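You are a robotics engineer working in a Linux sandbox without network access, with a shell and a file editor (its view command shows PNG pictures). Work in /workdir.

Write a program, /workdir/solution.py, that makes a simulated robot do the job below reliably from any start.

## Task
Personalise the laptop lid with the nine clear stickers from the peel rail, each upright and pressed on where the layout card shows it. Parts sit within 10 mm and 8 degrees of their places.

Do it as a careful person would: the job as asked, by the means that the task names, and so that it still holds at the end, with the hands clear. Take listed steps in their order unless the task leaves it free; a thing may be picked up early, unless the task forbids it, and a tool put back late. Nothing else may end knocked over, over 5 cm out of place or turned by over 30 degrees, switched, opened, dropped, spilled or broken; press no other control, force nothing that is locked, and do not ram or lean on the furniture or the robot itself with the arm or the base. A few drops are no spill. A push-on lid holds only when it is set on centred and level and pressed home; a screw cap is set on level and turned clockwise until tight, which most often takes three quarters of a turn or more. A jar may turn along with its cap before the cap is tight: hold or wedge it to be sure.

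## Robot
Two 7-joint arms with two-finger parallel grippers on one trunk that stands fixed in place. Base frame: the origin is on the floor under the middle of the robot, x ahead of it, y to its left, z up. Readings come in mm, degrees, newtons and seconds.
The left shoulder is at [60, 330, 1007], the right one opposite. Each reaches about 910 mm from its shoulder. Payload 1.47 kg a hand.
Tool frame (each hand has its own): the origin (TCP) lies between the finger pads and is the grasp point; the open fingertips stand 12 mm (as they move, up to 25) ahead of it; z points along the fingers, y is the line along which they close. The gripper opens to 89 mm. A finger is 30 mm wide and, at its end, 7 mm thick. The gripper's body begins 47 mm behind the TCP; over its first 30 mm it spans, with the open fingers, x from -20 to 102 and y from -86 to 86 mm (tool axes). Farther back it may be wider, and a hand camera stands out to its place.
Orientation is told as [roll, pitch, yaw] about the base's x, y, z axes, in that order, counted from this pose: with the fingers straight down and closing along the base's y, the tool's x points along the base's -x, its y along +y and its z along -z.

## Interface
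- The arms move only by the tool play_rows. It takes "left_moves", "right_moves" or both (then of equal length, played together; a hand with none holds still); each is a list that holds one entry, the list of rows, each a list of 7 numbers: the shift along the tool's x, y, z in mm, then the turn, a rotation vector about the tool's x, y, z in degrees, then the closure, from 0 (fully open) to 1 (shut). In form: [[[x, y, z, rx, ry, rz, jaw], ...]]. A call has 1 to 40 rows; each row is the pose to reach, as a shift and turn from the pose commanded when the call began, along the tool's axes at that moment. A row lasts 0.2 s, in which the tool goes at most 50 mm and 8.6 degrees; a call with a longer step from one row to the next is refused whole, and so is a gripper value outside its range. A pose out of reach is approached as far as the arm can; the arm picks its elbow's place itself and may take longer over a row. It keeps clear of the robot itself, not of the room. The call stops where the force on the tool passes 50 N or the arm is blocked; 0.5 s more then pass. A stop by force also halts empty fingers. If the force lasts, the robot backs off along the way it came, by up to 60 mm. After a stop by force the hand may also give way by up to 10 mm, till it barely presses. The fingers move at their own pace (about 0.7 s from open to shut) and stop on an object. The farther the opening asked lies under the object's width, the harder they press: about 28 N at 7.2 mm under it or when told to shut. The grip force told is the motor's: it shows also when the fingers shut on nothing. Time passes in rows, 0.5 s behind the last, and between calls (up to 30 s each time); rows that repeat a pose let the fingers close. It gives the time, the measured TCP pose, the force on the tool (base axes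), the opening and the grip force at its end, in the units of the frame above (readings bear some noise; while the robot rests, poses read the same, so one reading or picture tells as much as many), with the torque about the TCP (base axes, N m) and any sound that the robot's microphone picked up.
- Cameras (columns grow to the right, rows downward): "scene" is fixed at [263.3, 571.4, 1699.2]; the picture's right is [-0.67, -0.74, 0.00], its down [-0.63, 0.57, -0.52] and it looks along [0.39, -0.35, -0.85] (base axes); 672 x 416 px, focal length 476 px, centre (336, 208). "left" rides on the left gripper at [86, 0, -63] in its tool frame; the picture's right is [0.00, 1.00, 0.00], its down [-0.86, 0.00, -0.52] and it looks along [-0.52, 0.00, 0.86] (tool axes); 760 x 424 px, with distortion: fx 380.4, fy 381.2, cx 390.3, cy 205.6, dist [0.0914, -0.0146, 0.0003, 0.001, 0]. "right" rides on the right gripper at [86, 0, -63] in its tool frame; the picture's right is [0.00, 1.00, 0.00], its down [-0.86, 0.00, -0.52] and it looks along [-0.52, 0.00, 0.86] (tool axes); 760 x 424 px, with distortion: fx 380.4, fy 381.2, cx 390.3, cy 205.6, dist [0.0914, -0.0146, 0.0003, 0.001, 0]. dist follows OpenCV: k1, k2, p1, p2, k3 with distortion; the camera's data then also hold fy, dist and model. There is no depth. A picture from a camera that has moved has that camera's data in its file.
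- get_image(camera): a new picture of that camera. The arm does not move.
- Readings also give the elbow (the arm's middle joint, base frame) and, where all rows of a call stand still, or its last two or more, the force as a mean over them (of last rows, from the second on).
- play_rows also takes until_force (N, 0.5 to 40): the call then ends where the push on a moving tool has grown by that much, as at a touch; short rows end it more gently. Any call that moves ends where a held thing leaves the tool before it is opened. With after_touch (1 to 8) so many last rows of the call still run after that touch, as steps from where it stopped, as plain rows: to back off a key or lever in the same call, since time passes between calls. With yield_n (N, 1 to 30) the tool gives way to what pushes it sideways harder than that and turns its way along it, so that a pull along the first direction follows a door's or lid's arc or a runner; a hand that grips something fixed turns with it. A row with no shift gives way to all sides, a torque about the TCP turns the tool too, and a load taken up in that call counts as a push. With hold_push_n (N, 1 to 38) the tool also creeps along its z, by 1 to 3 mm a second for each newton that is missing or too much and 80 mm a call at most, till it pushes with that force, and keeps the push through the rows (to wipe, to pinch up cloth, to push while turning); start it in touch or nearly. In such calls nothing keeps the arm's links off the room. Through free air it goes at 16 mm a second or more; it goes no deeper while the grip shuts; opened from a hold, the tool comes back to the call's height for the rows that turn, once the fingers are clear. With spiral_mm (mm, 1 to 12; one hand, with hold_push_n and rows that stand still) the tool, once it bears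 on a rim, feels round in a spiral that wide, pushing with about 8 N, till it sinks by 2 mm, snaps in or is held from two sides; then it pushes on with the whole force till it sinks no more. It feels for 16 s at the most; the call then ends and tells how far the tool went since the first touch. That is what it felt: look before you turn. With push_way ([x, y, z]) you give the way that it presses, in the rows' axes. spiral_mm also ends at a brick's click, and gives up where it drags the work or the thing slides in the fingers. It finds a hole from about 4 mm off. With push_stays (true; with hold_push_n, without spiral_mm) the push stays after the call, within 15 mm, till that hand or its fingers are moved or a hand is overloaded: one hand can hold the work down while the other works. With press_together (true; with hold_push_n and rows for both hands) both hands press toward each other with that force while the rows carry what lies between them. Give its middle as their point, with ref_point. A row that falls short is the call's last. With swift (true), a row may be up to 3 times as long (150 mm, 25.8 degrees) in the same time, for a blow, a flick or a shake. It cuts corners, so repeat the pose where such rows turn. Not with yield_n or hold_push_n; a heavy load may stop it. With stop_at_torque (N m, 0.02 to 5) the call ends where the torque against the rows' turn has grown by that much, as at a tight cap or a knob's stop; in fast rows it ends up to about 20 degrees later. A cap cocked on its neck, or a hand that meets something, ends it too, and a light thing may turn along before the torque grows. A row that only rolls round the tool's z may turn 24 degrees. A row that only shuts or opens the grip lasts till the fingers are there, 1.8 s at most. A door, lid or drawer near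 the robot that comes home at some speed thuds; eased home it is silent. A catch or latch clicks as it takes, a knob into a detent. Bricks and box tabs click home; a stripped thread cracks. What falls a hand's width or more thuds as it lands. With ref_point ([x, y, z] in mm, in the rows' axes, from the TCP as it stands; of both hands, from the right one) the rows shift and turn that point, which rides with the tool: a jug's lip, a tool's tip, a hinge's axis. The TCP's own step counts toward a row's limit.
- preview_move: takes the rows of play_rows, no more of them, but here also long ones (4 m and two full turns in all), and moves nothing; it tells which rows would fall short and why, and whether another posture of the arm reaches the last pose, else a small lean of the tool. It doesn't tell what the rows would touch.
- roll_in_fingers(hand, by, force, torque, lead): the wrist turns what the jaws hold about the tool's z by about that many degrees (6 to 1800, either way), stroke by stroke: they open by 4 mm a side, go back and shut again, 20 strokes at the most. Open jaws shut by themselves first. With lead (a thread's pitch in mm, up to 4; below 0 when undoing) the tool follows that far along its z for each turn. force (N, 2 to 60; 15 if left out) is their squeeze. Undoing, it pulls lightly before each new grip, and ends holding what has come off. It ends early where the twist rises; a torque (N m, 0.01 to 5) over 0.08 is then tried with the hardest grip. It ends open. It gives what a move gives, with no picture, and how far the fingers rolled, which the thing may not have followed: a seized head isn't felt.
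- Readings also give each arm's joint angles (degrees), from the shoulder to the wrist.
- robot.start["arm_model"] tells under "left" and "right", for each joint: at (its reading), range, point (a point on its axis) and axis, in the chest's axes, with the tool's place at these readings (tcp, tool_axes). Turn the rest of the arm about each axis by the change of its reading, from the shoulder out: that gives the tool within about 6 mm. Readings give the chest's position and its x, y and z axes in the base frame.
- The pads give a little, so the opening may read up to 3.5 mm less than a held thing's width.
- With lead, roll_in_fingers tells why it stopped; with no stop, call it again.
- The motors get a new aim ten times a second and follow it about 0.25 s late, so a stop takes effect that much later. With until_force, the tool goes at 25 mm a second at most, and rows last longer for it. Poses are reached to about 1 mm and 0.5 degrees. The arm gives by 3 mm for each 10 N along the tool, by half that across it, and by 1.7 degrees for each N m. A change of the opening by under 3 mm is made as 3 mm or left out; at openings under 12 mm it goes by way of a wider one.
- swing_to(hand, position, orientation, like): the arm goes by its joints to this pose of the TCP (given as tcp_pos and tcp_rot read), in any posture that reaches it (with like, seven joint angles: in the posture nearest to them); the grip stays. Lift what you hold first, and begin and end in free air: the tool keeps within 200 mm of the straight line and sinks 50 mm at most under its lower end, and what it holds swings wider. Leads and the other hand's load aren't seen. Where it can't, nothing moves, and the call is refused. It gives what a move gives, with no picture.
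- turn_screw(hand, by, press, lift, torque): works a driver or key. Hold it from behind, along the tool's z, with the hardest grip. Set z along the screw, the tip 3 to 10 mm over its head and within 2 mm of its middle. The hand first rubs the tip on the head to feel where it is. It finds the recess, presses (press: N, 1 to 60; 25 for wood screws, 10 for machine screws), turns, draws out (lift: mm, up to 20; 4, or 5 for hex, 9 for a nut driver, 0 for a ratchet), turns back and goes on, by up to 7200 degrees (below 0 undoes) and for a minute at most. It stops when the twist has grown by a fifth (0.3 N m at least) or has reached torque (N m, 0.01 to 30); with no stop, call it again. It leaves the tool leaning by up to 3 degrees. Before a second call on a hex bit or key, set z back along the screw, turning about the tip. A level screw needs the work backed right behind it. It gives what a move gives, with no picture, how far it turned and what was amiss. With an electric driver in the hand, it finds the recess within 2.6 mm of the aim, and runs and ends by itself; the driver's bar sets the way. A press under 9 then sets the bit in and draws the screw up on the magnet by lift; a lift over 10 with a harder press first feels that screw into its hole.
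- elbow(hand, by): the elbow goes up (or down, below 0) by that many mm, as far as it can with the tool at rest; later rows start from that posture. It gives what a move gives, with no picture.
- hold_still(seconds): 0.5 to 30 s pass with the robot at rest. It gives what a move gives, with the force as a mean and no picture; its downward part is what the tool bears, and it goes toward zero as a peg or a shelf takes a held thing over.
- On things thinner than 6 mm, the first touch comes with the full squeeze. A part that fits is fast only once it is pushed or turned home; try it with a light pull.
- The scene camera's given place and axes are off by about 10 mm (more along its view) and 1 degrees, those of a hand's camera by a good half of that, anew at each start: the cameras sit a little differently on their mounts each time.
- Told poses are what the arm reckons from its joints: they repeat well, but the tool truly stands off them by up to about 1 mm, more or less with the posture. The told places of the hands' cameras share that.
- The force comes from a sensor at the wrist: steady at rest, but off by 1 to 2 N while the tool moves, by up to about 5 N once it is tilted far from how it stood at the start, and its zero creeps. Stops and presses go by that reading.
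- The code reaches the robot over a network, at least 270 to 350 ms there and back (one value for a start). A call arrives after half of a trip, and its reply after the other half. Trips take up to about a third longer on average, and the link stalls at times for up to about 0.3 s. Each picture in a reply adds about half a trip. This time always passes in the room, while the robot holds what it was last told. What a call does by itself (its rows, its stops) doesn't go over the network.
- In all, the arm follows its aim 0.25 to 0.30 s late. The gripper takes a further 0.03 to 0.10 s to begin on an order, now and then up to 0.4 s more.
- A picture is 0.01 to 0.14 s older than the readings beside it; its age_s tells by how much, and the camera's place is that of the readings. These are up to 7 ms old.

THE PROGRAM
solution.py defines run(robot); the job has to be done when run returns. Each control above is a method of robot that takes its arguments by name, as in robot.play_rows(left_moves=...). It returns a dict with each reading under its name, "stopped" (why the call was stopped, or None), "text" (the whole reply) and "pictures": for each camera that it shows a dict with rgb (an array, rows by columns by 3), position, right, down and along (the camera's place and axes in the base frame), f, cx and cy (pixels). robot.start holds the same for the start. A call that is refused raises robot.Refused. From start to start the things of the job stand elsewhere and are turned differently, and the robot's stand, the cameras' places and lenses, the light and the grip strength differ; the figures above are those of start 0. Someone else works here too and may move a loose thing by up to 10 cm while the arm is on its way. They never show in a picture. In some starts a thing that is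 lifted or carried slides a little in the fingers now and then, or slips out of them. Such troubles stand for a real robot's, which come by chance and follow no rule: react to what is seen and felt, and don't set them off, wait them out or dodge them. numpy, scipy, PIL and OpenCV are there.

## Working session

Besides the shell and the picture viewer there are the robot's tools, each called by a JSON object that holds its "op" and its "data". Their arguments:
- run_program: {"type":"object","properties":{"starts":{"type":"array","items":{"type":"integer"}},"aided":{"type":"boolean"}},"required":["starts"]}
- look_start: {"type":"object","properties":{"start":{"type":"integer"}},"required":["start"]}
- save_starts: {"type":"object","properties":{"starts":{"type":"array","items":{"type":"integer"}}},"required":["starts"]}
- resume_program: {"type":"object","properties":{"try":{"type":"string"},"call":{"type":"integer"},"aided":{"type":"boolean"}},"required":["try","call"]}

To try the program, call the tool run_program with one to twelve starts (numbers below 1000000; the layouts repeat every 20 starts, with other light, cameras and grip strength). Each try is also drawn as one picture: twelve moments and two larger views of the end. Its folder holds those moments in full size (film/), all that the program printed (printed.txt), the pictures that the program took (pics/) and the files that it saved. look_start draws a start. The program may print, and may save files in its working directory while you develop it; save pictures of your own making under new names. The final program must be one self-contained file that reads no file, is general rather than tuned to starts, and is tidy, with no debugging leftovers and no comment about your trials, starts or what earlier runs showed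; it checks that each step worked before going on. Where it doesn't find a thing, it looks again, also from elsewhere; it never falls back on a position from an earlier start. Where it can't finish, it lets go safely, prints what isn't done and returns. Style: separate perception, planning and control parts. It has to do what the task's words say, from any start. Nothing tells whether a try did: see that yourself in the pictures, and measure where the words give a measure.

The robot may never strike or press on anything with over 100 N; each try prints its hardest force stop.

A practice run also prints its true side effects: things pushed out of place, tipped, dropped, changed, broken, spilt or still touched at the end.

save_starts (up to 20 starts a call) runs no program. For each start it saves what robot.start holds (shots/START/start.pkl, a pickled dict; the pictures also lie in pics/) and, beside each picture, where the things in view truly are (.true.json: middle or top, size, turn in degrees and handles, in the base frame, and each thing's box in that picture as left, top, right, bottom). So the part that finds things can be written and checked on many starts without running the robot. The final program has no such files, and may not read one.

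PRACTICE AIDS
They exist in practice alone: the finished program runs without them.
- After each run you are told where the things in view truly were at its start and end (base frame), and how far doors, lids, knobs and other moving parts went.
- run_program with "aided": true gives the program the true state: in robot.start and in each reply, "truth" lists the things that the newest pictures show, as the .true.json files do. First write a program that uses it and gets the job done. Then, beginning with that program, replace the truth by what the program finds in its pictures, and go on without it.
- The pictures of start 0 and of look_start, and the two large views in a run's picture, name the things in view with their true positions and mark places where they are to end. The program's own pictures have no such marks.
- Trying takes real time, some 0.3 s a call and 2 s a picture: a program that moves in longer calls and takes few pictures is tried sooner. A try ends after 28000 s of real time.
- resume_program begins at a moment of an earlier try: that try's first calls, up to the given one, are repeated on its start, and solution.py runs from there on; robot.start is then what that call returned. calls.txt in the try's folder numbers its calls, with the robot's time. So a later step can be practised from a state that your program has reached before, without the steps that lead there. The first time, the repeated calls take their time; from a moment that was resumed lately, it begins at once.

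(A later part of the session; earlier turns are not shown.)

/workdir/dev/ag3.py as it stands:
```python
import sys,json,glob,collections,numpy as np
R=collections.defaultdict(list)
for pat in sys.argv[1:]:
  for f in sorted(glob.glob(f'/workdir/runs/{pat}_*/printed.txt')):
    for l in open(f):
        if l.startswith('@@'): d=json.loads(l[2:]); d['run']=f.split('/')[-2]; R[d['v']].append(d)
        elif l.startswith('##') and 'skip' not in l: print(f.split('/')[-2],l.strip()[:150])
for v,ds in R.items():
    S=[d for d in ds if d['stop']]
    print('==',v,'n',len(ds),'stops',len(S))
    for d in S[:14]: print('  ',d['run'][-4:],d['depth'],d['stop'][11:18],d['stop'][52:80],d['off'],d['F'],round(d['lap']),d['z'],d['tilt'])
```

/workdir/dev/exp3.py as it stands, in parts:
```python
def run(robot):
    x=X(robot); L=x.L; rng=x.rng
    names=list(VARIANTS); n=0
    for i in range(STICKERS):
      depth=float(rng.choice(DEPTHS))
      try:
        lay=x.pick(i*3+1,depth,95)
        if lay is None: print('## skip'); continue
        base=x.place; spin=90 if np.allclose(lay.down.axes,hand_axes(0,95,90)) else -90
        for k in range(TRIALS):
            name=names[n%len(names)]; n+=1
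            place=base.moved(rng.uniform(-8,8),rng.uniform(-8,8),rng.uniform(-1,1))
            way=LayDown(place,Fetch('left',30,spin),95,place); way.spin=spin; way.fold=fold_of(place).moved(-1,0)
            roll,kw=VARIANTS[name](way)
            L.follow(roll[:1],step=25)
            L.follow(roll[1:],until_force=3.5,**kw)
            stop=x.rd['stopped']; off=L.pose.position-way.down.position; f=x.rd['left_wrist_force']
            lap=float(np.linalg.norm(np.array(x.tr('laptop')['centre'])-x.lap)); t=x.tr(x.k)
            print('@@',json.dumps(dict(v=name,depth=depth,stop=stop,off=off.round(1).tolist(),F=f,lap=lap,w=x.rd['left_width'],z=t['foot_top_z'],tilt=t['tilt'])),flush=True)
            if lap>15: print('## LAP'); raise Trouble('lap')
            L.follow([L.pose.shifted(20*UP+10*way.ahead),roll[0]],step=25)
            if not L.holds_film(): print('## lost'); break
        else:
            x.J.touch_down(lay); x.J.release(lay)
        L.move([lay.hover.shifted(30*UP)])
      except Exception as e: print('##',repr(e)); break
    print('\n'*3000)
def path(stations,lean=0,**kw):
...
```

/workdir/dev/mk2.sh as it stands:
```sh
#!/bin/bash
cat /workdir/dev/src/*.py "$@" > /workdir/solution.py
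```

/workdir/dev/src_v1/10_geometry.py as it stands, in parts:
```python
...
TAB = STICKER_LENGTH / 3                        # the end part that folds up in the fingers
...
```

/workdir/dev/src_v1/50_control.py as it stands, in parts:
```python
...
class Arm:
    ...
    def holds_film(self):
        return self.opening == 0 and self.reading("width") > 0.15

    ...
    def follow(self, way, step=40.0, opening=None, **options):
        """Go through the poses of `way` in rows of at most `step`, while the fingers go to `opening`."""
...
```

{"op": "run_program", "data": {"starts": [1080,1085,1072,1100,1105,1092], "aided": true}}

```text
start 1080: the program ran to its end; ended at 445 s after 213 calls; force stops 0; side effects: none; picture: runs/058_start1080/film.png
truly, at the start (base frame, mm): laptop middle [645.0, 335.0, 753.0], turned 90.0 degrees; clear letter n sticker middle [603.0, 90.0, 810.0], turned -93.0 degrees; clear sun sticker middle [600.0, 41.0, 810.0], turned -93.0 degrees; clear letter d sticker middle [597.0, -9.0, 810.0], turned -93.0 degrees; clear letter r sticker middle [594.0, -59.0, 810.0], turned -93.0 degrees; clear fir sticker middle [591.0, -109.0, 810.0], turned -93.0 degrees; clear letter e sticker middle [588.0, -159.0, 810.0], turned -93.0 degrees; clear letter o sticker middle [585.0, -209.0, 810.0], turned -93.0 degrees; clear mountain sticker middle [582.0, -259.0, 810.0], turned -93.0 degrees; clear letter i sticker middle [579.0, -309.0, 810.0], turned -93.0 degrees; laptop lid middle [646.0, 335.0, 772.0], turned to -0.0 degrees (shut 0.0, open 100.0); motorbike sticker middle [666.0, 357.0, 778.0], turned -81.0 degrees; sticker peel rail middle [628.0, -111.0, 775.0], turned -93.0 degrees
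truly, at the end (base frame, mm): laptop middle [645.0, 335.0, 753.0], turned 90.0 degrees; clear letter n sticker middle [603.0, 90.0, 810.0], turned -93.0 degrees; clear sun sticker middle [630.0, 256.0, 778.0], turned -90.0 degrees; clear letter d sticker middle [597.0, -9.0, 810.0], turned -93.0 degrees; clear letter r sticker middle [594.0, -59.0, 810.0], turned -93.0 degrees; clear fir sticker middle [567.0, 208.0, 778.0], turned -90.0 degrees; clear mountain sticker middle [582.0, -259.0, 810.0], turned -93.0 degrees; laptop lid middle [646.0, 335.0, 772.0], turned to -0.0 degrees (shut 0.0, open 100.0); motorbike sticker middle [665.0, 357.0, 778.0], turned -81.0 degrees; backing paper scrap middle [861.0, 257.0, 740.0], its own corners [[813.0, 249.0, 740.0], [833.0, 227.0, 740.0], [866.0, 221.0, 740.0], [877.0, 299.0, 740.0]], 100% lying open; printer paper flap middle [890.0, 176.0, 763.0], turned to 90.0 degrees (shut 0.0, open 90.0); printer tray extension middle [894.0, 194.0, 766.0], slid to 0.0 (shut 0.0, open 82.0); sticker peel rail middle [628.0, -111.0, 775.0], turned -93.0 degrees; layout card middle [905.0, 442.0, 829.0], turned -89.0 degrees
truly, parts that move: laptop lid turns from 0 (shut) to 100 (open) degrees: -0 at the start, -0 to -0 on the way, -0 at the end; printer paper flap turns from 0 (shut) to 90 (open) degrees: 90 at the start, 90 to 90 on the way, 90 at the end; printer tray extension slides from 0 (shut) to 82 (open) mm: 0 at the start, 0 to 0 on the way, 0 at the end

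start 1085: the program ran to its end; ended at 469 s after 214 calls; force stops 0; side effects: none; picture: runs/058_start1085/film.png
truly, at the start (base frame, mm): laptop middle [645.0, 335.0, 753.0], turned 90.0 degrees; clear letter n sticker middle [616.0, 93.0, 810.0], turned -105.0 degrees; clear sun sticker middle [603.0, 45.0, 810.0], turned -105.0 degrees; clear letter d sticker middle [590.0, -4.0, 810.0], turned -105.0 degrees; clear letter r sticker middle [578.0, -52.0, 810.0], turned -105.0 degrees; clear fir sticker middle [565.0, -100.0, 810.0], turned -105.0 degrees; clear letter e sticker middle [552.0, -149.0, 810.0], turned -105.0 degrees; clear letter o sticker middle [539.0, -197.0, 810.0], turned -105.0 degrees; clear mountain sticker middle [526.0, -245.0, 810.0], turned -105.0 degrees; clear letter i sticker middle [513.0, -293.0, 810.0], turned -105.0 degrees; sticker peel rail middle [601.0, -110.0, 775.0], turned -105.0 degrees; laptop lid middle [646.0, 335.0, 772.0], turned to -0.0 degrees (shut 0.0, open 100.0); motorbike sticker middle [666.0, 357.0, 778.0], turned -81.0 degrees
truly, at the end (base frame, mm): laptop middle [643.0, 335.0, 753.0], turned 89.0 degrees; clear letter n sticker middle [616.0, 93.0, 810.0], turned -105.0 degrees; clear sun sticker middle [630.0, 256.0, 778.0], turned -90.0 degrees; clear letter d sticker middle [590.0, -4.0, 810.0], turned -105.0 degrees; clear letter r sticker middle [577.0, -52.0, 810.0], turned -105.0 degrees; clear fir sticker middle [567.0, 207.0, 778.0], turned -90.0 degrees; clear letter e sticker middle [552.0, -149.0, 810.0], turned -105.0 degrees; clear letter o sticker middle [539.0, -197.0, 810.0], turned -105.0 degrees; clear mountain sticker middle [526.0, -245.0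, 810.0], turned -105.0 degrees; laptop lid middle [644.0, 335.0, 772.0], turned to -0.0 degrees (shut 0.0, open 100.0); motorbike sticker middle [664.0, 358.0, 778.0], turned -82.0 degrees; backing paper scrap middle [861.0, 257.0, 740.0], its own corners [[813.0, 249.0, 740.0], [833.0, 227.0, 740.0], [866.0, 221.0, 740.0], [877.0, 299.0, 740.0]], 100% lying open; printer paper flap middle [890.0, 176.0, 763.0], turned to 90.0 degrees (shut 0.0, open 90.0); printer tray extension middle [894.0, 194.0, 766.0], slid to 0.0 (shut 0.0, open 82.0); sticker peel rail middle [601.0, -110.0, 775.0], turned -105.0 degrees; layout card middle [891.0, 440.0, 829.0], turned -92.0 degrees
truly, parts that move: laptop lid turns from 0 (shut) to 100 (open) degrees: -0 at the start, -0 to -0 on the way, -0 at the end; printer paper flap turns from 0 (shut) to 90 (open) degrees: 90 at the start, 90 to 90 on the way, 90 at the end; printer tray extension slides from 0 (shut) to 82 (open) mm: 0 at the start, 0 to 0 on the way, 0 at the end

start 1072: the program ran to its end; ended at 462 s after 214 calls; force stops 0; side effects: none; picture: runs/058_start1072/film.png
truly, at the start (base frame, mm): laptop middle [645.0, 285.0, 753.0], turned 90.0 degrees; clear letter n sticker middle [620.0, 54.0, 810.0], turned -102.0 degrees; clear sun sticker middle [610.0, 5.0, 810.0], turned -102.0 degrees; clear letter d sticker middle [600.0, -44.0, 810.0], turned -102.0 degrees; clear letter r sticker middle [590.0, -93.0, 810.0], turned -102.0 degrees; clear fir sticker middle [580.0, -142.0, 810.0], turned -102.0 degrees; clear letter e sticker middle [570.0, -191.0, 810.0], turned -102.0 degrees; clear letter o sticker middle [560.0, -240.0, 810.0], turned -102.0 degrees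; clear mountain sticker middle [550.0, -289.0, 810.0], turned -102.0 degrees; clear letter i sticker middle [540.0, -338.0, 810.0], turned -102.0 degrees; sticker peel rail middle [616.0, -150.0, 775.0], turned -102.0 degrees; laptop lid middle [646.0, 285.0, 772.0], turned to -0.0 degrees (shut 0.0, open 100.0); motorbike sticker middle [666.0, 307.0, 778.0], turned -81.0 degrees
truly, at the end (base frame, mm): laptop middle [644.0, 285.0, 753.0], turned 90.0 degrees; clear letter n sticker middle [619.0, 54.0, 810.0], turned -102.0 degrees; clear sun sticker middle [628.0, 206.0, 778.0], turned -90.0 degrees; clear letter d sticker middle [599.0, -44.0, 810.0], turned -102.0 degrees; clear letter r sticker middle [589.0, -93.0, 810.0], turned -102.0 degrees; clear fir sticker middle [567.0, 159.0, 778.0], turned -90.0 degrees; clear letter e sticker middle [569.0, -191.0, 810.0], turned -102.0 degrees; clear letter o sticker middle [559.0, -240.0, 810.0], turned -102.0 degrees; clear mountain sticker middle [549.0, -289.0, 810.0], turned -102.0 degrees; clear letter i sticker middle [539.0, -338.0, 810.0], turned -102.0 degrees; laptop lid middle [645.0, 285.0, 772.0], turned to -0.0 degrees (shut 0.0, open 100.0); motorbike sticker middle [665.0, 307.0, 778.0], turned -81.0 degrees; printer power button middle [826.0, -14.0, 913.0], slid to -0.0 (shut 0.0, open 2.0); printer copy button middle [844.0, -36.0, 913.0], slid to -0.0 (shut 0.0, open 2.0); backing paper scrap middle [861.0, 207.0, 740.0], its own corners [[813.0, 199.0, 740.0], [833.0, 177.0, 740.0], [866.0, 171.0, 740.0], [877.0, 249.0, 740.0]], 100% lying open; printer paper flap middle [890.0, 126.0, 763.0], turned to 90.0 degrees (shut 0.0, open 90.0)
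truly, parts that move: laptop lid turns from 0 (shut) to 100 (open) degrees: -0 at the start, -0 to -0 on the way, -0 at the end; printer power button slides from 0 (shut) to 2 (open) mm: -0 at the start, -0 to -0 on the way, -0 at the end; printer copy button slides from 0 (shut) to 2 (open) mm: -0 at the start, -0 to -0 on the way, -0 at the end; printer scan button slides from 0 (shut) to 2 (open) mm: -0 at the start, -0 to -0 on the way, -0 at the end; printer test button slides from 0 (shut) to 2 (open) mm: -0 at the start, -0 to -0 on the way, -0 at the end; printer tray extension slides from 0 (shut) to 82 (open) mm: 0 at the start, 0 to 0 on the way, 0 at the end; printer paper flap turns from 0 (shut) to 90 (open) degrees: 90 at the start, 90 to 90 on the way, 90 at the end

start 1100: the program ran to its end; ended at 455 s after 214 calls; force stops 0; side effects: none; picture: runs/058_start1100/film.png
truly, at the start (base frame, mm): laptop middle [645.0, 335.0, 753.0], turned 90.0 degrees; clear letter n sticker middle [603.0, 90.0, 810.0], turned -93.0 degrees; clear sun sticker middle [600.0, 41.0, 810.0], turned -93.0 degrees; clear letter d sticker middle [597.0, -9.0, 810.0], turned -93.0 degrees; clear letter r sticker middle [594.0, -59.0, 810.0], turned -93.0 degrees; clear fir sticker middle [591.0, -109.0, 810.0], turned -93.0 degrees; clear letter e sticker middle [588.0, -159.0, 810.0], turned -93.0 degrees; clear letter o sticker middle [585.0, -209.0, 810.0], turned -93.0 degrees; clear mountain sticker middle [582.0, -259.0, 810.0], turned -93.0 degrees; clear letter i sticker middle [579.0, -309.0, 810.0], turned -93.0 degrees; sticker peel rail middle [628.0, -111.0, 775.0], turned -93.0 degrees
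truly, at the end (base frame, mm): laptop middle [644.0, 335.0, 753.0], turned 90.0 degrees; clear letter n sticker middle [602.0, 90.0, 810.0], turned -93.0 degrees; clear sun sticker middle [629.0, 255.0, 778.0], turned -90.0 degrees; clear letter d sticker middle [596.0, -9.0, 810.0], turned -93.0 degrees; clear letter r sticker middle [593.0, -59.0, 810.0], turned -93.0 degrees; clear fir sticker middle [566.0, 207.0, 778.0], turned -90.0 degrees; clear letter e sticker middle [588.0, -159.0, 810.0], turned -93.0 degrees; clear letter o sticker middle [585.0, -209.0, 810.0], turned -93.0 degrees; clear mountain sticker middle [582.0, -259.0, 810.0], turned -93.0 degrees; clear letter i sticker middle [579.0, -309.0, 810.0], turned -93.0 degrees; laptop lid middle [645.0, 335.0, 772.0], turned to -0.0 degrees (shut 0.0, open 100.0); motorbike sticker middle [665.0, 358.0, 778.0], turned -81.0 degrees; backing paper scrap middle [861.0, 257.0, 740.0], its own corners [[813.0, 249.0, 740.0], [833.0, 227.0, 740.0], [866.0, 221.0, 740.0], [877.0, 299.0, 740.0]], 100% lying open; printer paper flap middle [890.0, 176.0, 763.0], turned to 90.0 degrees (shut 0.0, open 90.0); printer tray extension middle [894.0, 194.0, 766.0], slid to 0.0 (shut 0.0, open 82.0); sticker peel rail middle [628.0, -111.0, 775.0], turned -93.0 degrees
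truly, parts that move: laptop lid turns from 0 (shut) to 100 (open) degrees: -0 at the start, -0 to 0.1 on the way, -0 at the end; printer paper flap turns from 0 (shut) to 90 (open) degrees: 90 at the start, 90 to 90 on the way, 90 at the end; printer tray extension slides from 0 (shut) to 82 (open) mm: 0 at the start, 0 to 0 on the way, 0 at the end

start 1105: the program ran to its end; ended at 471 s after 213 calls; force stops 0; side effects: none; picture: runs/058_start1105/film.png
truly, at the start (base frame, mm): laptop middle [645.0, 335.0, 753.0], turned 90.0 degrees; clear letter n sticker middle [616.0, 93.0, 810.0], turned -105.0 degrees; clear sun sticker middle [603.0, 45.0, 810.0], turned -105.0 degrees; clear letter d sticker middle [590.0, -4.0, 810.0], turned -105.0 degrees; clear letter r sticker middle [578.0, -52.0, 810.0], turned -105.0 degrees; clear fir sticker middle [565.0, -100.0, 810.0], turned -105.0 degrees; clear letter e sticker middle [552.0, -149.0, 810.0], turned -105.0 degrees; clear letter o sticker middle [539.0, -197.0, 810.0], turned -105.0 degrees; clear mountain sticker middle [526.0, -245.0, 810.0], turned -105.0 degrees; clear letter i sticker middle [513.0, -293.0, 810.0], turned -105.0 degrees; sticker peel rail middle [601.0, -110.0, 775.0], turned -105.0 degrees; laptop lid middle [646.0, 335.0, 772.0], turned to -0.0 degrees (shut 0.0, open 100.0); motorbike sticker middle [666.0, 357.0, 778.0], turned -81.0 degrees
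truly, at the end (base frame, mm): laptop middle [644.0, 335.0, 753.0], turned 90.0 degrees; clear letter n sticker middle [616.0, 93.0, 810.0], turned -105.0 degrees; clear sun sticker middle [629.0, 255.0, 778.0], turned -91.0 degrees; clear letter d sticker middle [590.0, -4.0, 810.0], turned -105.0 degrees; clear letter r sticker middle [577.0, -52.0, 810.0], turned -105.0 degrees; clear fir sticker middle [568.0, 209.0, 778.0], turned -90.0 degrees; clear letter o sticker middle [539.0, -197.0, 810.0], turned -105.0 degrees; clear mountain sticker middle [526.0, -245.0, 810.0], turned -105.0 degrees; laptop lid middle [645.0, 335.0, 772.0], turned to -0.0 degrees (shut 0.0, open 100.0); motorbike sticker middle [665.0, 358.0, 778.0], turned -81.0 degrees; backing paper scrap middle [861.0, 257.0, 740.0], its own corners [[813.0, 249.0, 740.0], [833.0, 227.0, 740.0], [866.0, 221.0, 740.0], [877.0, 299.0, 740.0]], 100% lying open; printer paper flap middle [890.0, 176.0, 763.0], turned to 90.0 degrees (shut 0.0, open 90.0); printer tray extension middle [894.0, 194.0, 766.0], slid to 0.0 (shut 0.0, open 82.0); sticker peel rail middle [601.0, -110.0, 775.0], turned -105.0 degrees; layout card middle [891.0, 440.0, 829.0], turned -92.0 degrees
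truly, parts that move: laptop lid turns from 0 (shut) to 100 (open) degrees: -0 at the start, -0 to -0 on the way, -0 at the end; printer paper flap turns from 0 (shut) to 90 (open) degrees: 90 at the start, 90 to 90 on the way, 90 at the end; printer tray extension slides from 0 (shut) to 82 (open) mm: 0 at the start, 0 to 0 on the way, 0 at the end

start 1092: the program ran to its end; ended at 207 s after 94 calls; force stops 1, the hardest at 56 N; side effects: cut sun is still touched; picture: runs/058_start1092/film.png
truly, at the start (base frame, mm): laptop middle [645.0, 285.0, 753.0], turned 90.0 degrees; clear letter n sticker middle [620.0, 54.0, 810.0], turned -102.0 degrees; clear sun sticker middle [610.0, 5.0, 810.0], turned -102.0 degrees; clear letter d sticker middle [600.0, -44.0, 810.0], turned -102.0 degrees; clear letter r sticker middle [590.0, -93.0, 810.0], turned -102.0 degrees; clear fir sticker middle [580.0, -142.0, 810.0], turned -102.0 degrees; clear letter e sticker middle [570.0, -191.0, 810.0], turned -102.0 degrees; clear letter o sticker middle [560.0, -240.0, 810.0], turned -102.0 degrees; clear mountain sticker middle [550.0, -289.0, 810.0], turned -102.0 degrees; clear letter i sticker middle [540.0, -338.0, 810.0], turned -102.0 degrees; sticker peel rail middle [616.0, -150.0, 775.0], turned -102.0 degrees; laptop lid middle [646.0, 285.0, 772.0], turned to -0.0 degrees (shut 0.0, open 100.0); motorbike sticker middle [666.0, 307.0, 778.0], turned -81.0 degrees; printer power button middle [826.0, -14.0, 913.0], slid to -0.0 (shut 0.0, open 2.0); printer copy button middle [844.0, -36.0, 913.0], slid to -0.0 (shut 0.0, open 2.0); backing of the hello sticker middle [772.0, -210.0, 740.0], turned -77.0 degrees
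truly, at the end (base frame, mm): laptop middle [628.0, 311.0, 753.0], turned 80.0 degrees; clear letter n sticker middle [619.0, 54.0, 810.0], turned -102.0 degrees; clear sun sticker middle [636.0, 210.0, 788.0], turned -97.0 degrees; clear letter d sticker middle [600.0, -44.0, 810.0], turned -102.0 degrees; clear letter r sticker middle [590.0, -93.0, 810.0], turned -102.0 degrees; clear fir sticker middle [580.0, -142.0, 810.0], turned -102.0 degrees; clear letter e sticker middle [570.0, -191.0, 810.0], turned -102.0 degrees; clear letter o sticker middle [560.0, -240.0, 810.0], turned -102.0 degrees; clear mountain sticker middle [550.0, -289.0, 810.0], turned -102.0 degrees; laptop lid middle [629.0, 311.0, 772.0], turned to -0.0 degrees (shut 0.0, open 100.0); motorbike sticker middle [652.0, 330.0, 778.0], turned -91.0 degrees; backing paper scrap middle [861.0, 207.0, 740.0], its own corners [[813.0, 199.0, 740.0], [833.0, 177.0, 740.0], [866.0, 171.0, 740.0], [877.0, 249.0, 740.0]], 100% lying open; printer tray extension middle [894.0, 144.0, 766.0], slid to 0.0 (shut 0.0, open 82.0); printer paper flap middle [890.0, 126.0, 763.0], turned to 90.0 degrees (shut 0.0, open 90.0); printer power button middle [826.0, -14.0, 913.0], slid to -0.0 (shut 0.0, open 2.0); layout card middle [890.0, 390.0, 829.0], turned -90.0 degrees
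truly, parts that move: laptop lid turns from 0 (shut) to 100 (open) degrees: -0 at the start, -0 to -0 on the way, -0 at the end; printer power button slides from 0 (shut) to 2 (open) mm: -0 at the start, -0 to -0 on the way, -0 at the end; printer copy button slides from 0 (shut) to 2 (open) mm: -0 at the start, -0 to -0 on the way, -0 at the end; printer scan button slides from 0 (shut) to 2 (open) mm: -0 at the start, -0 to -0 on the way, -0 at the end; printer tray extension slides from 0 (shut) to 82 (open) mm: 0 at the start, 0 to 0 on the way, 0 at the end; printer paper flap turns from 0 (shut) to 90 (open) degrees: 90 at the start, 90 to 90 on the way, 90 at the end
```

```bash
cd /workdir/dev; python3 ag3.py 058
```

```text
058_start1092 ## LAP
058_start1092 ## Trouble('lap')
== A n 110 stops 48
   1072 15.0 row 11   changed by as much as was a [4.5, -0.7, 11.4] [0.1, 0.2, -0.4] 0 [777.0, 807.0] 38
   1072 15.0 row 11   changed by as much as was a [0.7, -0.7, 1.9] [0.4, -0.1, 0.0] 0 [777.0, 798.0] 9
   1072 12.0 row 11   changed by as much as was a [1.0, -0.5, 5.4] [0.2, 0.1, -0.4] 0 [777.0, 799.0] 12
   1072 12.0 row 11   changed by as much as was a [1.4, 0.3, 5.3] [0.2, 0.1, -0.1] 0 [777.0, 799.0] 11
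   1072 12.0 row 11   changed by as much as was a [0.3, -0.7, 2.7] [0.0, 0.1, -0.3] 1 [777.0, 798.0] 8
   1080 12.0 row 9 ( changed by as much as was as [11.0, 0.1, 14.8] [-0.2, 0.0, 0.0] 0 [777.0, 807.0] 37
   1080 12.0 row 10   changed by as much as was a [9.1, -0.3, 12.9] [-0.2, -0.1, -0.1] 0 [777.0, 805.0] 35
   1080 12.0 row 11   changed by as much as was a [1.6, 0.3, 5.9] [0.1, 0.1, 0.2] 0 [778.0, 799.0] 12
   1080 12.0 row 10   changed by as much as was a [6.5, 0.8, 12.8] [0.0, 0.2, 0.1] 0 [777.0, 806.0] 35
   1080 12.0 row 11   changed by as much as was a [1.1, -0.6, 4.8] [-0.2, 0.1, 0.6] 0 [777.0, 799.0] 11
   1080 12.0 row 10   changed by as much as was a [7.0, -0.5, 14.3] [0.0, -0.1, 0.2] 0 [777.0, 808.0] 40
   1080 12.0 row 11   changed by as much as was a [1.2, -0.2, 5.1] [1.1, -0.1, 0.4] 0 [777.0, 799.0] 13
   1080 12.0 row 11   changed by as much as was a [1.0, 0.8, 3.3] [-0.3, 0.2, 0.8] 0 [777.0, 798.0] 9
   1080 12.0 row 11   changed by as much as was a [0.2, 0.2, 2.8] [-0.4, 0.0, 0.8] 0 [777.0, 799.0] 12
== A2deg n 110 stops 43
   1072 15.0 row 11   changed by as much as was a [-0.6, -1.0, 2.5] [0.3, 0.1, -0.2] 0 [777.0, 799.0] 11
   1072 15.0 row 11   changed by as much as was a [-0.7, -1.2, 1.8] [0.2, 0.2, 0.1] 0 [777.0, 798.0] 8
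   1072 12.0 row 11   changed by as much as was a [-0.5, -0.6, 3.3] [0.4, 0.4, 0.5] 0 [777.0, 796.0] 2
   1072 12.0 row 11   changed by as much as was a [1.0, -1.0, 3.7] [0.2, 0.1, -0.1] 0 [777.0, 797.0] 5
   1072 12.0 row 10   changed by as much as was a [6.3, -1.6, 12.3] [-0.3, 0.1, -0.4] 0 [777.0, 806.0] 34
   1072 12.0 row 10   changed by as much as was a [8.0, -1.1, 12.3] [0.4, 0.2, -0.7] 0 [777.0, 806.0] 36
   1080 12.0 row 11   changed by as much as was a [0.2, -1.2, 3.8] [-0.6, 0.1, 0.1] 0 [777.0, 796.0] 2
   1080 12.0 row 11   changed by as much as was a [-0.0, -0.9, 3.6] [0.0, 0.1, 0.4] 0 [777.0, 795.0] 1
   1080 12.0 row 11   changed by as much as was a [1.0, -0.4, 5.8] [0.0, 0.0, -0.1] 0 [777.0, 798.0] 10
   1080 12.0 row 10   changed by as much as was a [10.1, -0.2, 13.6] [0.0, 0.3, 0.2] 0 [777.0, 807.0] 38
   1080 12.0 row 11   changed by as much as was a [1.8, -1.1, 4.9] [-0.1, 0.2, 0.3] 0 [777.0, 799.0] 9
   1080 12.0 row 10   changed by as much as was a [9.5, -0.3, 12.5] [-0.1, 0.3, 0.2] 0 [777.0, 806.0] 35
   1080 12.0 row 10   changed by as much as was a [9.2, -1.5, 13.0] [-0.2, 0.1, 0.2] 0 [777.0, 807.0] 36
   1080 12.0 row 10   changed by as much as was a [6.1, -1.0, 13.0] [0.7, 0.2, -0.3] 0 [777.0, 808.0] 38
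== line n 109 stops 38
   1072 15.0 row 10   changed by as much as was a [4.1, -0.3, 4.1] [0.4, 0.3, -0.2] 0 [777.0, 800.0] 15
   1072 15.0 row 10   changed by as much as was a [3.8, 0.7, 4.7] [0.2, -0.1, -0.1] 0 [777.0, 800.0] 17
   1072 15.0 row 10   changed by as much as was a [5.5, -0.7, 5.5] [0.4, 0.4, 0.0] 0 [777.0, 801.0] 20
   1072 15.0 row 10   changed by as much as was a [4.0, -0.6, 4.7] [0.3, 0.2, -0.1] 0 [777.0, 800.0] 18
   1072 15.0 row 9 ( changed by as much as was as [12.3, 0.7, 10.3] [0.2, 0.0, -0.1] 0 [777.0, 806.0] 37
   1072 12.0 row 10   changed by as much as was a [7.6, -0.1, 7.5] [0.0, 0.2, -0.4] 0 [777.0, 800.0] 17
   1072 12.0 row 10   changed by as much as was a [6.5, 0.3, 5.1] [0.1, 0.4, -0.6] 1 [777.0, 800.0] 16
   1080 12.0 row 8 ( changed by as much as was as [18.9, 0.3, 14.4] [0.0, 0.1, 0.1] 0 [777.0, 806.0] 38
   1080 12.0 row 10   changed by as much as was a [0.6, -0.5, 2.8] [-0.1, 0.4, 1.0] 0 [777.0, 795.0] 0
   1080 12.0 row 8 ( changed by as much as was as [18.3, 0.9, 14.2] [-0.1, 0.2, 0.2] 0 [777.0, 807.0] 37
   1080 12.0 row 10   changed by as much as was a [8.6, -0.9, 7.0] [2.4, -0.4, -0.6] 0 [778.0, 800.0] 16
   1080 12.0 row 10   changed by as much as was a [7.9, -0.4, 6.0] [1.3, 0.5, -0.2] 0 [778.0, 800.0] 15
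   1080 12.0 row 10   changed by as much as was a [9.1, 0.5, 7.7] [-0.4, 0.5, 0.2] 0 [777.0, 801.0] 20
   1080 12.0 row 10   changed by as much as was a [7.3, -0.4, 6.2] [-0.3, 0.1, 0.4] 0 [777.0, 801.0] 18
```

```bash
cd /workdir/dev; for r in ../runs/058_*; do echo $r; grep '@@' $r/printed.txt | python3 -c "
import sys,json
D=[json.loads(l[2:]) for l in sys.stdin]
print(' '.join((f\"{d['tilt']}\" if d['stop'] else '.') for d in D), sorted({d['depth'] for d in D}))"; done; grep '@@' ../runs/058_start1092/printed.txt | tail -2; sed -n '/def touch_down/,/def rub_down/p' src_v1/60_task.py
```

```text
../runs/058_start1072
. . 15 . . 17 . . 20 . . . . . 18 . 11 37 . . . 38 . . . . . 9 8 . . 2 17 . 5 . . 34 . 12 36 . 11 . . . . . . . . . . 16 . . . 8 . . [12.0, 15.0]
../runs/058_start1080
. 2 38 37 1 . 35 10 0 . . 37 . 38 . 12 9 16 . 35 15 35 36 20 11 . . 40 38 18 13 35 . . 6 . 9 7 . . . 20 . . 38 12 . . . . 15 . . . 38 11 . . . . [12.0]
../runs/058_start1085
14 8 0 . 35 . 38 10 . 11 . . 8 . . . 9 . . . . 10 . . . . 38 . . . 10 13 38 . . . . . 32 39 36 . . . . 37 5 . 37 8 . 9 . . . . 9 9 . . [12.0, 13.5]
../runs/058_start1092
. . . . . . 36 11 13 . . . . . . . . . . 6 . . 34 . . . . . . [13.5]
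../runs/058_start1100
14 2 12 38 . . 38 8 . 11 . . . . 19 . . . 6 . 35 . . . 9 . . 10 8 . 38 36 . . 10 . . . 22 5 . 21 . 5 15 . . . 37 9 . 14 . 38 . . . . 9 . [12.0, 13.5]
../runs/058_start1105
35 9 . 37 . . . . 35 6 34 18 13 . . 37 . . . . . 36 . . . 33 37 . . . . 10 38 13 . 37 . 11 19 . 9 . 8 . . 12 . . . . 21 9 . 36 . . . . . . [12.0]
@@ {"v": "A", "depth": 13.5, "stop": null, "off": [0.2, -0.2, 2.0], "F": [1.1, 0.0, 0.0], "lap": 0.0, "w": 0.4, "z": [778.0, 797.0], "tilt": 7}
@@ {"v": "A2deg", "depth": 13.5, "stop": null, "off": [1.2, -1.8, 2.9], "F": [-1.0, 0.7, 3.1], "lap": 31.064449134018133, "w": 4.4, "z": [777.0, 799.0], "tilt": 2}
    def touch_down(self, way):
        """Roll the sticker down and press its fold on the lid; tells whether the hand got there."""
        arm = self.left
        if not arm.holds_film():
            raise Trouble("it slipped out of the fingers")
        arm.move(way.roll[:2])
        arm.follow(way.roll[2:], until_force=TACK_FORCE)
        if arm.pose.is_near(way.down, 12, 3):
            arm.press(TACK_FORCE if way.pins else LIGHT_FORCE)
        return arm.pose.is_near(way.down, 9, 3)

    def lay(self, motif, fetch):
        """Lay the sticker on its place; while the fingers still hold it, a look tells whether to lay it anew."""
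        arm, correction = self.left, np.zeros(2)
        for attempts_left in (3, 2, 1, 0):
            way, before = self.hover_over(motif, fetch, correction)
            if self.touch_down(way):
                place, after = self.lid.place_of(motif), arm.photograph()
                if not attempts_left:
                    return way
                if lid_kept_still(before, after, place):
                    score, seen = match_motif(after, motif, place, 15, range(-6, 7, 3), fetch.free_rows)
                    miss = place.offset_of(seen)[:2]
                    if score < GOOD_MATCH or np.linalg.norm(miss) < LAYING_TOLERANCE:
                        return way
                    correction -= miss
            arm.move([pose for pose in way.roll[::-1] if pose.position[2] > arm.pose.position[2]] + [way.hover])
        raise Trouble("it did not come down on the lid")

    def release(self, way):
        """Open under pressure and wipe the tab down; a slanted hand lets the tab slide off its lower finger."""
        arm = self.left
        if way.pins:
            arm.press(TACK_FORCE, [arm.pose.shifted(-2 * way.ahead)] * 5, opening=RELEASE_OPENING)
            arm.stroke(WIPE_FORCE, [way.down.shifted(-26 * way.ahead)], step=3)
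        else:
            arm.press(LIGHT_FORCE, [arm.pose] * 5, opening=RELEASE_OPENING)
            arm.follow([arm.pose.shifted(3 * UP - back * way.ahead) for back in (3, 30)], step=3)
        arm.follow([arm.pose.shifted(24 * UP - 5 * way.ahead)], step=8)
        arm.set_opening(0)
        if arm.holds_film():
            raise Trouble("it stuck to the fingers")

    def rub_down(self, way):
```

```bash
cd /workdir/dev; python3 - <<'E'
s=open('exp3.py').read()
s=s.replace("L.follow(roll[1:],until_force=3.5,**kw)","L.follow(roll[1:],**dict(dict(until_force=3.5),**kw))")
s=s.replace("            if not L.holds_film(): print('## lost')","            if x.rd['stopped']: print('## up',name,x.rd['stopped'][:90])\n            if not L.holds_film(): print('## lost')")
open('exp3.py','w').write(s)
E
cat > v.py <<'E'
DEPTHS=(12,13.5,15); STICKERS=2; TRIALS=40
A=((55.7,40.5),(40.7,29.5),(4,11),(0,2))
def _old():
    arc=[]
    for s in np.linspace(1,0,8)[:-1]:
        sl=np.radians([72*s,(144*s+95)/3]); arc.append((TAB*(2-np.cos(sl).sum())+8*s,TAB*np.sin(sl).sum()))
    return [(arc[0][0]+g*1.625,arc[0][1]+g) for g in (8,4)]+arc+[(2,9),(0,5),(0,2)]
VARIANTS={'old':path(_old(),step=40),'A7':path(A,until_force=7),'Aslow':path(A,step=2.2),'high':path(((55.7,40.5),(40.7,29.5),(12,20),(6,16))),
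 'slack':path(((55.7,40.5),(35,31),(12,25),(3,15),(0,9),(0,2)),step=5)}
E
./mk2.sh exp2.py exp3.py v.py
```

```text
(no output)
```

{"op": "run_program", "data": {"starts": [1120,1125,1140,1145], "aided": true}}

```text
start 1120: the program ran to its end; ended at 645 s after 273 calls; force stops 0; side effects: none; picture: runs/059_start1120/film.png
truly, at the start (base frame, mm): laptop middle [645.0, 335.0, 753.0], turned 90.0 degrees; clear letter n sticker middle [603.0, 91.0, 810.0], turned -93.0 degrees; clear sun sticker middle [600.0, 41.0, 810.0], turned -93.0 degrees; clear letter d sticker middle [597.0, -9.0, 810.0], turned -93.0 degrees; clear letter r sticker middle [594.0, -59.0, 810.0], turned -93.0 degrees; clear fir sticker middle [591.0, -109.0, 810.0], turned -93.0 degrees; clear letter e sticker middle [588.0, -159.0, 810.0], turned -93.0 degrees; clear letter o sticker middle [585.0, -209.0, 810.0], turned -93.0 degrees; clear mountain sticker middle [582.0, -259.0, 810.0], turned -93.0 degrees; clear letter i sticker middle [579.0, -309.0, 810.0], turned -93.0 degrees; sticker peel rail middle [628.0, -111.0, 775.0], turned -93.0 degrees; laptop lid middle [646.0, 335.0, 772.0], turned to -0.0 degrees (shut 0.0, open 100.0); backing of the hello sticker middle [772.0, -160.0, 740.0], turned -77.0 degrees; clear hello sticker middle [774.0, -169.0, 740.0], turned -77.0 degrees; motorbike sticker middle [666.0, 358.0, 778.0], turned -81.0 degrees; backing of the explore sticker middle [762.0, -322.0, 740.0], turned -97.0 degrees
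truly, at the end (base frame, mm): laptop middle [643.0, 336.0, 753.0], turned 89.0 degrees; clear letter n sticker middle [602.0, 91.0, 810.0], turned -93.0 degrees; clear sun sticker middle [628.0, 256.0, 778.0], turned -90.0 degrees; clear letter d sticker middle [597.0, -9.0, 810.0], turned -93.0 degrees; clear letter r sticker middle [594.0, -59.0, 810.0], turned -93.0 degrees; clear fir sticker middle [567.0, 210.0, 778.0], turned -91.0 degrees; clear letter e sticker middle [588.0, -159.0, 810.0], turned -93.0 degrees; clear letter o sticker middle [585.0, -209.0, 810.0], turned -93.0 degrees; laptop lid middle [644.0, 336.0, 772.0], turned to -0.0 degrees (shut 0.0, open 100.0); motorbike sticker middle [664.0, 358.0, 778.0], turned -82.0 degrees; backing paper scrap middle [861.0, 257.0, 740.0], its own corners [[813.0, 250.0, 740.0], [833.0, 227.0, 740.0], [866.0, 221.0, 740.0], [877.0, 299.0, 740.0]], 100% lying open; printer paper flap middle [890.0, 176.0, 763.0], turned to 90.0 degrees (shut 0.0, open 90.0); printer tray extension middle [894.0, 194.0, 766.0], slid to 0.0 (shut 0.0, open 82.0); sticker peel rail middle [628.0, -111.0, 775.0], turned -93.0 degrees; layout card middle [905.0, 442.0, 829.0], turned -89.0 degrees
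truly, parts that move: laptop lid turns from 0 (shut) to 100 (open) degrees: -0 at the start, -0 to 0.2 on the way, -0 at the end; printer paper flap turns from 0 (shut) to 90 (open) degrees: 90 at the start, 90 to 90 on the way, 90 at the end; printer tray extension slides from 0 (shut) to 82 (open) mm: 0 at the start, 0 to 0 on the way, 0 at the end

start 1125: the program ran to its end; ended at 650 s after 273 calls; force stops 0; side effects: none; picture: runs/059_start1125/film.png
truly, at the start (base frame, mm): laptop middle [645.0, 335.0, 753.0], turned 90.0 degrees; clear letter n sticker middle [616.0, 93.0, 810.0], turned -105.0 degrees; clear sun sticker middle [603.0, 45.0, 810.0], turned -105.0 degrees; clear letter d sticker middle [590.0, -4.0, 810.0], turned -105.0 degrees; clear letter r sticker middle [578.0, -52.0, 810.0], turned -105.0 degrees; clear fir sticker middle [565.0, -100.0, 810.0], turned -105.0 degrees; clear letter e sticker middle [552.0, -149.0, 810.0], turned -105.0 degrees; clear letter o sticker middle [539.0, -197.0, 810.0], turned -105.0 degrees; clear mountain sticker middle [526.0, -245.0, 810.0], turned -105.0 degrees; clear letter i sticker middle [513.0, -293.0, 810.0], turned -105.0 degrees; sticker peel rail middle [601.0, -110.0, 775.0], turned -105.0 degrees; backing of the hello sticker middle [772.0, -160.0, 740.0], turned -77.0 degrees
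truly, at the end (base frame, mm): laptop middle [644.0, 336.0, 753.0], turned 90.0 degrees; clear letter n sticker middle [616.0, 93.0, 810.0], turned -105.0 degrees; clear sun sticker middle [629.0, 250.0, 778.0], turned -90.0 degrees; clear letter d sticker middle [590.0, -4.0, 810.0], turned -105.0 degrees; clear letter r sticker middle [577.0, -52.0, 810.0], turned -105.0 degrees; clear fir sticker middle [568.0, 209.0, 778.0], turned -90.0 degrees; clear letter e sticker middle [552.0, -148.0, 810.0], turned -105.0 degrees; clear letter o sticker middle [539.0, -197.0, 810.0], turned -105.0 degrees; clear mountain sticker middle [526.0, -245.0, 810.0], turned -105.0 degrees; clear letter i sticker middle [513.0, -293.0, 810.0], turned -105.0 degrees; laptop lid middle [645.0, 336.0, 772.0], turned to -0.0 degrees (shut 0.0, open 100.0); motorbike sticker middle [665.0, 358.0, 778.0], turned -81.0 degrees; backing paper scrap middle [861.0, 257.0, 740.0], its own corners [[813.0, 249.0, 740.0], [833.0, 227.0, 740.0], [866.0, 221.0, 740.0], [877.0, 299.0, 740.0]], 100% lying open; printer paper flap middle [890.0, 176.0, 763.0], turned to 90.0 degrees (shut 0.0, open 90.0); printer tray extension middle [894.0, 194.0, 766.0], slid to 0.0 (shut 0.0, open 82.0); printer scan button middle [861.0, -8.0, 913.0], slid to -0.0 (shut 0.0, open 2.0)
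truly, parts that move: printer power button slides from 0 (shut) to 2 (open) mm: -0 at the start, -0 to -0 on the way, -0 at the end; printer copy button slides from 0 (shut) to 2 (open) mm: -0 at the start, -0 to -0 on the way, -0 at the end; laptop lid turns from 0 (shut) to 100 (open) degrees: -0 at the start, -0 to -0 on the way, -0 at the end; printer scan button slides from 0 (shut) to 2 (open) mm: -0 at the start, -0 to -0 on the way, -0 at the end; printer test button slides from 0 (shut) to 2 (open) mm: -0 at the start, -0 to -0 on the way, -0 at the end; printer tray extension slides from 0 (shut) to 82 (open) mm: 0 at the start, 0 to 0 on the way, 0 at the end; printer paper flap turns from 0 (shut) to 90 (open) degrees: 90 at the start, 90 to 90 on the way, 90 at the end

start 1140: the program ran to its end; ended at 664 s after 274 calls; force stops 0; side effects: none; picture: runs/059_start1140/film.png
truly, at the start (base frame, mm): laptop middle [645.0, 335.0, 753.0], turned 90.0 degrees; clear letter n sticker middle [603.0, 90.0, 810.0], turned -93.0 degrees; clear sun sticker middle [600.0, 41.0, 810.0], turned -93.0 degrees; clear letter d sticker middle [597.0, -9.0, 810.0], turned -93.0 degrees; clear letter r sticker middle [594.0, -59.0, 810.0], turned -93.0 degrees; clear fir sticker middle [591.0, -109.0, 810.0], turned -93.0 degrees; clear letter e sticker middle [588.0, -159.0, 810.0], turned -93.0 degrees; clear letter o sticker middle [585.0, -209.0, 810.0], turned -93.0 degrees; clear mountain sticker middle [582.0, -259.0, 810.0], turned -93.0 degrees; clear letter i sticker middle [579.0, -309.0, 810.0], turned -93.0 degrees; laptop lid middle [646.0, 335.0, 772.0], turned to -0.0 degrees (shut 0.0, open 100.0); motorbike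 sticker middle [666.0, 357.0, 778.0], turned -81.0 degrees; sticker peel rail middle [628.0, -111.0, 775.0], turned -93.0 degrees
truly, at the end (base frame, mm): laptop middle [644.0, 336.0, 753.0], turned 89.0 degrees; clear letter n sticker middle [602.0, 90.0, 810.0], turned -93.0 degrees; clear sun sticker middle [628.0, 255.0, 778.0], turned -90.0 degrees; clear letter d sticker middle [596.0, -9.0, 810.0], turned -93.0 degrees; clear letter r sticker middle [593.0, -59.0, 810.0], turned -93.0 degrees; clear fir sticker middle [567.0, 209.0, 778.0], turned -90.0 degrees; clear letter e sticker middle [587.0, -159.0, 810.0], turned -93.0 degrees; clear letter o sticker middle [584.0, -209.0, 810.0], turned -93.0 degrees; clear mountain sticker middle [582.0, -259.0, 810.0], turned -93.0 degrees; laptop lid middle [645.0, 336.0, 772.0], turned to -0.0 degrees (shut 0.0, open 100.0); motorbike sticker middle [664.0, 358.0, 778.0], turned -82.0 degrees; backing paper scrap middle [861.0, 257.0, 740.0], its own corners [[813.0, 249.0, 740.0], [833.0, 227.0, 740.0], [866.0, 221.0, 740.0], [877.0, 299.0, 740.0]], 100% lying open; printer paper flap middle [890.0, 176.0, 763.0], turned to 90.0 degrees (shut 0.0, open 90.0); printer tray extension middle [894.0, 194.0, 766.0], slid to 0.0 (shut 0.0, open 82.0); sticker peel rail middle [628.0, -111.0, 775.0], turned -93.0 degrees; layout card middle [905.0, 442.0, 829.0], turned -89.0 degrees
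truly, parts that move: laptop lid turns from 0 (shut) to 100 (open) degrees: -0 at the start, -0 to -0 on the way, -0 at the end; printer paper flap turns from 0 (shut) to 90 (open) degrees: 90 at the start, 90 to 90 on the way, 90 at the end; printer tray extension slides from 0 (shut) to 82 (open) mm: 0 at the start, 0 to 0 on the way, 0 at the end

start 1145: the program ran to its end; ended at 667 s after 273 calls; force stops 0; side effects: none; picture: runs/059_start1145/film.png
truly, at the start (base frame, mm): laptop middle [645.0, 335.0, 753.0], turned 90.0 degrees; clear letter n sticker middle [616.0, 93.0, 810.0], turned -105.0 degrees; clear sun sticker middle [603.0, 45.0, 810.0], turned -105.0 degrees; clear letter d sticker middle [590.0, -4.0, 810.0], turned -105.0 degrees; clear letter r sticker middle [578.0, -52.0, 810.0], turned -105.0 degrees; clear fir sticker middle [565.0, -100.0, 810.0], turned -105.0 degrees; clear letter e sticker middle [552.0, -148.0, 810.0], turned -105.0 degrees; clear letter o sticker middle [539.0, -197.0, 810.0], turned -105.0 degrees; clear mountain sticker middle [526.0, -245.0, 810.0], turned -105.0 degrees; clear letter i sticker middle [513.0, -293.0, 810.0], turned -105.0 degrees; sticker peel rail middle [601.0, -110.0, 775.0], turned -105.0 degrees; laptop lid middle [646.0, 335.0, 772.0], turned to -0.0 degrees (shut 0.0, open 100.0); motorbike sticker middle [666.0, 358.0, 778.0], turned -81.0 degrees
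truly, at the end (base frame, mm): laptop middle [644.0, 335.0, 753.0], turned 90.0 degrees; clear letter n sticker middle [616.0, 93.0, 810.0], turned -105.0 degrees; clear sun sticker middle [630.0, 254.0, 778.0], turned -90.0 degrees; clear letter d sticker middle [590.0, -4.0, 810.0], turned -105.0 degrees; clear letter r sticker middle [577.0, -52.0, 810.0], turned -105.0 degrees; clear fir sticker middle [567.0, 209.0, 778.0], turned -90.0 degrees; clear letter e sticker middle [552.0, -148.0, 810.0], turned -105.0 degrees; clear letter o sticker middle [539.0, -197.0, 810.0], turned -105.0 degrees; clear mountain sticker middle [526.0, -245.0, 810.0], turned -105.0 degrees; laptop lid middle [645.0, 335.0, 772.0], turned to -0.0 degrees (shut 0.0, open 100.0); motorbike sticker middle [665.0, 358.0, 778.0], turned -81.0 degrees; backing paper scrap middle [861.0, 257.0, 740.0], its own corners [[813.0, 250.0, 740.0], [833.0, 227.0, 740.0], [866.0, 221.0, 740.0], [877.0, 299.0, 740.0]], 100% lying open; printer paper flap middle [890.0, 176.0, 763.0], turned to 90.0 degrees (shut 0.0, open 90.0); printer tray extension middle [894.0, 194.0, 766.0], slid to 0.0 (shut 0.0, open 82.0); sticker peel rail middle [601.0, -110.0, 775.0], turned -105.0 degrees; layout card middle [891.0, 440.0, 829.0], turned -92.0 degrees
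truly, parts that move: laptop lid turns from 0 (shut) to 100 (open) degrees: -0 at the start, -0 to 0.1 on the way, -0 at the end; printer paper flap turns from 0 (shut) to 90 (open) degrees: 90 at the start, 90 to 90 on the way, 90 at the end; printer tray extension slides from 0 (shut) to 82 (open) mm: 0 at the start, 0 to 0 on the way, 0 at the end
```

```bash
cd /workdir/dev; python3 ag3.py 059
```

```text
== old n 64 stops 33
   1120 12.0 row 11   changed by as much as was a [-0.8, 0.3, 4.0] [0.0, 0.0, -0.1] 0 [777.0, 798.0] 9
   1120 12.0 row 11   changed by as much as was a [-0.1, 0.0, 5.0] [0.2, 0.5, -0.1] 0 [777.0, 798.0] 10
   1120 12.0 row 11   changed by as much as was a [1.1, -0.1, 5.2] [0.7, 0.6, -0.3] 0 [777.0, 798.0] 10
   1120 12.0 row 11   changed by as much as was a [0.6, 0.0, 4.8] [0.1, 0.2, -0.2] 0 [777.0, 797.0] 7
   1120 13.5 row 11   changed by as much as was a [0.2, -0.2, 3.2] [0.3, 0.4, -0.8] 1 [777.0, 799.0] 11
   1120 13.5 row 11   changed by as much as was a [-0.6, -0.7, 3.1] [0.7, 0.4, -0.6] 1 [777.0, 798.0] 10
   1120 13.5 row 11   changed by as much as was a [-0.3, -0.9, 3.7] [0.2, 0.3, 0.4] 1 [777.0, 798.0] 9
   1120 13.5 row 11   changed by as much as was a [0.4, 0.5, 4.1] [0.3, 0.9, -0.6] 1 [777.0, 798.0] 10
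   1120 13.5 row 11   changed by as much as was a [0.6, -0.1, 4.7] [0.5, 0.7, -0.4] 1 [778.0, 799.0] 12
   1120 13.5 row 11   changed by as much as was a [-1.1, -0.3, 4.1] [-0.1, 0.8, -0.4] 1 [777.0, 798.0] 8
   1120 13.5 row 11   changed by as much as was a [-0.7, -0.2, 2.3] [0.3, 0.5, -0.4] 1 [777.0, 795.0] 0
   1125 12.0 row 11   changed by as much as was a [0.4, 0.7, 4.2] [0.3, 0.3, -0.1] 0 [777.0, 795.0] 0
   1125 12.0 row 11   changed by as much as was a [0.6, 0.2, 4.5] [0.3, -0.1, 0.0] 0 [777.0, 797.0] 4
   1125 12.0 row 11   changed by as much as was a [-0.2, -0.3, 4.7] [0.6, 0.1, 0.2] 0 [777.0, 797.0] 7
== A7 n 64 stops 1
   1120 13.5 row 11   changed by as much as was a [0.8, 1.4, 3.2] [-0.1, 0.4, -0.5] 1 [777.0, 797.0] 5
== Aslow n 64 stops 22
   1120 12.0 row 33   changed by as much as was a [1.7, 0.0, 4.1] [1.1, 0.1, -0.4] 0 [778.0, 798.0] 9
   1120 12.0 row 33   changed by as much as was a [0.3, 0.2, 2.0] [0.4, 0.5, -0.6] 1 [777.0, 795.0] 0
   1120 12.0 row 33   changed by as much as was a [1.2, 0.5, 3.9] [0.3, 0.3, 0.6] 1 [777.0, 797.0] 6
   1120 13.5 row 33   changed by as much as was a [0.9, 0.1, 2.8] [0.2, 0.2, -0.3] 1 [777.0, 798.0] 9
   1120 13.5 row 33   changed by as much as was a [1.0, 0.2, 4.2] [0.2, 0.7, -0.3] 1 [777.0, 798.0] 9
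   1120 13.5 row 33   changed by as much as was a [2.0, 0.2, 5.3] [1.6, -0.2, -0.8] 1 [777.0, 799.0] 13
   1125 12.0 row 32   changed by as much as was a [3.0, 0.4, 7.2] [0.8, -0.1, 0.0] 0 [777.0, 799.0] 13
   1125 12.0 row 33   changed by as much as was a [0.0, -0.4, 2.6] [0.1, -0.3, 0.4] 0 [777.0, 796.0] 10
   1125 12.0 row 33   changed by as much as was a [1.0, 0.5, 5.4] [0.7, -0.2, 0.1] 1 [777.0, 799.0] 11
   1125 15.0 row 33   changed by as much as was a [-0.0, 0.4, 1.2] [0.5, 0.0, 0.1] 1 [778.0, 799.0] 11
   1125 15.0 row 33   changed by as much as was a [0.8, 0.5, 2.7] [-0.3, 0.1, -0.2] 1 [777.0, 799.0] 12
   1125 15.0 row 33   changed by as much as was a [-0.1, -0.1, 2.9] [-0.3, 0.2, 0.1] 1 [777.0, 799.0] 11
   1140 12.0 row 33   changed by as much as was a [1.2, -0.5, 2.0] [0.3, -0.3, 0.4] 0 [777.0, 796.0] 4
   1140 12.0 row 33   changed by as much as was a [1.9, 0.1, 6.6] [1.5, -1.1, -0.9] 1 [777.0, 798.0] 10
== high n 64 stops 0
== slack n 64 stops 21
   1120 12.0 row 17   changed by as much as was a [0.6, -0.4, 2.7] [0.3, 0.1, -0.4] 1 [777.0, 795.0] 0
   1120 13.5 row 17   changed by as much as was a [-0.0, -0.6, 2.2] [0.5, 0.5, -0.2] 1 [777.0, 797.0] 5
   1120 13.5 row 17   changed by as much as was a [-0.2, -0.2, 5.5] [-0.1, 0.6, -0.7] 1 [777.0, 799.0] 11
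   1120 13.5 row 17   changed by as much as was a [0.0, 0.7, 6.3] [0.1, 0.1, -0.6] 2 [777.0, 799.0] 13
   1125 12.0 row 17   changed by as much as was a [-0.2, 0.3, 2.8] [0.6, -0.4, 0.5] 0 [777.0, 795.0] 0
   1125 12.0 row 17   changed by as much as was a [-0.3, -0.6, 4.9] [0.2, 0.0, 0.4] 1 [777.0, 798.0] 10
   1125 12.0 row 17   changed by as much as was a [-0.7, -0.3, 4.7] [0.1, -0.3, 0.2] 1 [777.0, 798.0] 11
   1125 12.0 row 17   changed by as much as was a [-0.4, -0.2, 4.5] [0.0, -0.2, 0.2] 1 [777.0, 798.0] 9
   1140 12.0 row 17   changed by as much as was a [-0.2, -0.2, 3.2] [-0.2, -0.3, -0.1] 0 [777.0, 798.0] 8
   1140 12.0 row 17   changed by as much as was a [0.8, -0.9, 2.8] [0.7, 0.0, 0.3] 0 [777.0, 797.0] 7
   1140 12.0 row 17   changed by as much as was a [-0.6, 0.9, 4.7] [0.3, -0.3, -0.6] 0 [777.0, 799.0] 11
   1140 12.0 row 17   changed by as much as was a [-0.4, -0.7, 3.9] [-0.1, -0.3, 0.6] 0 [777.0, 798.0] 11
   1140 12.0 row 17   changed by as much as was a [-1.0, -0.3, 6.6] [0.5, -0.7, 0.2] 1 [777.0, 798.0] 10
   1140 12.0 row 17   changed by as much as was a [-0.5, -0.1, 7.4] [0.9, -0.6, -0.1] 1 [777.0, 799.0] 12
```

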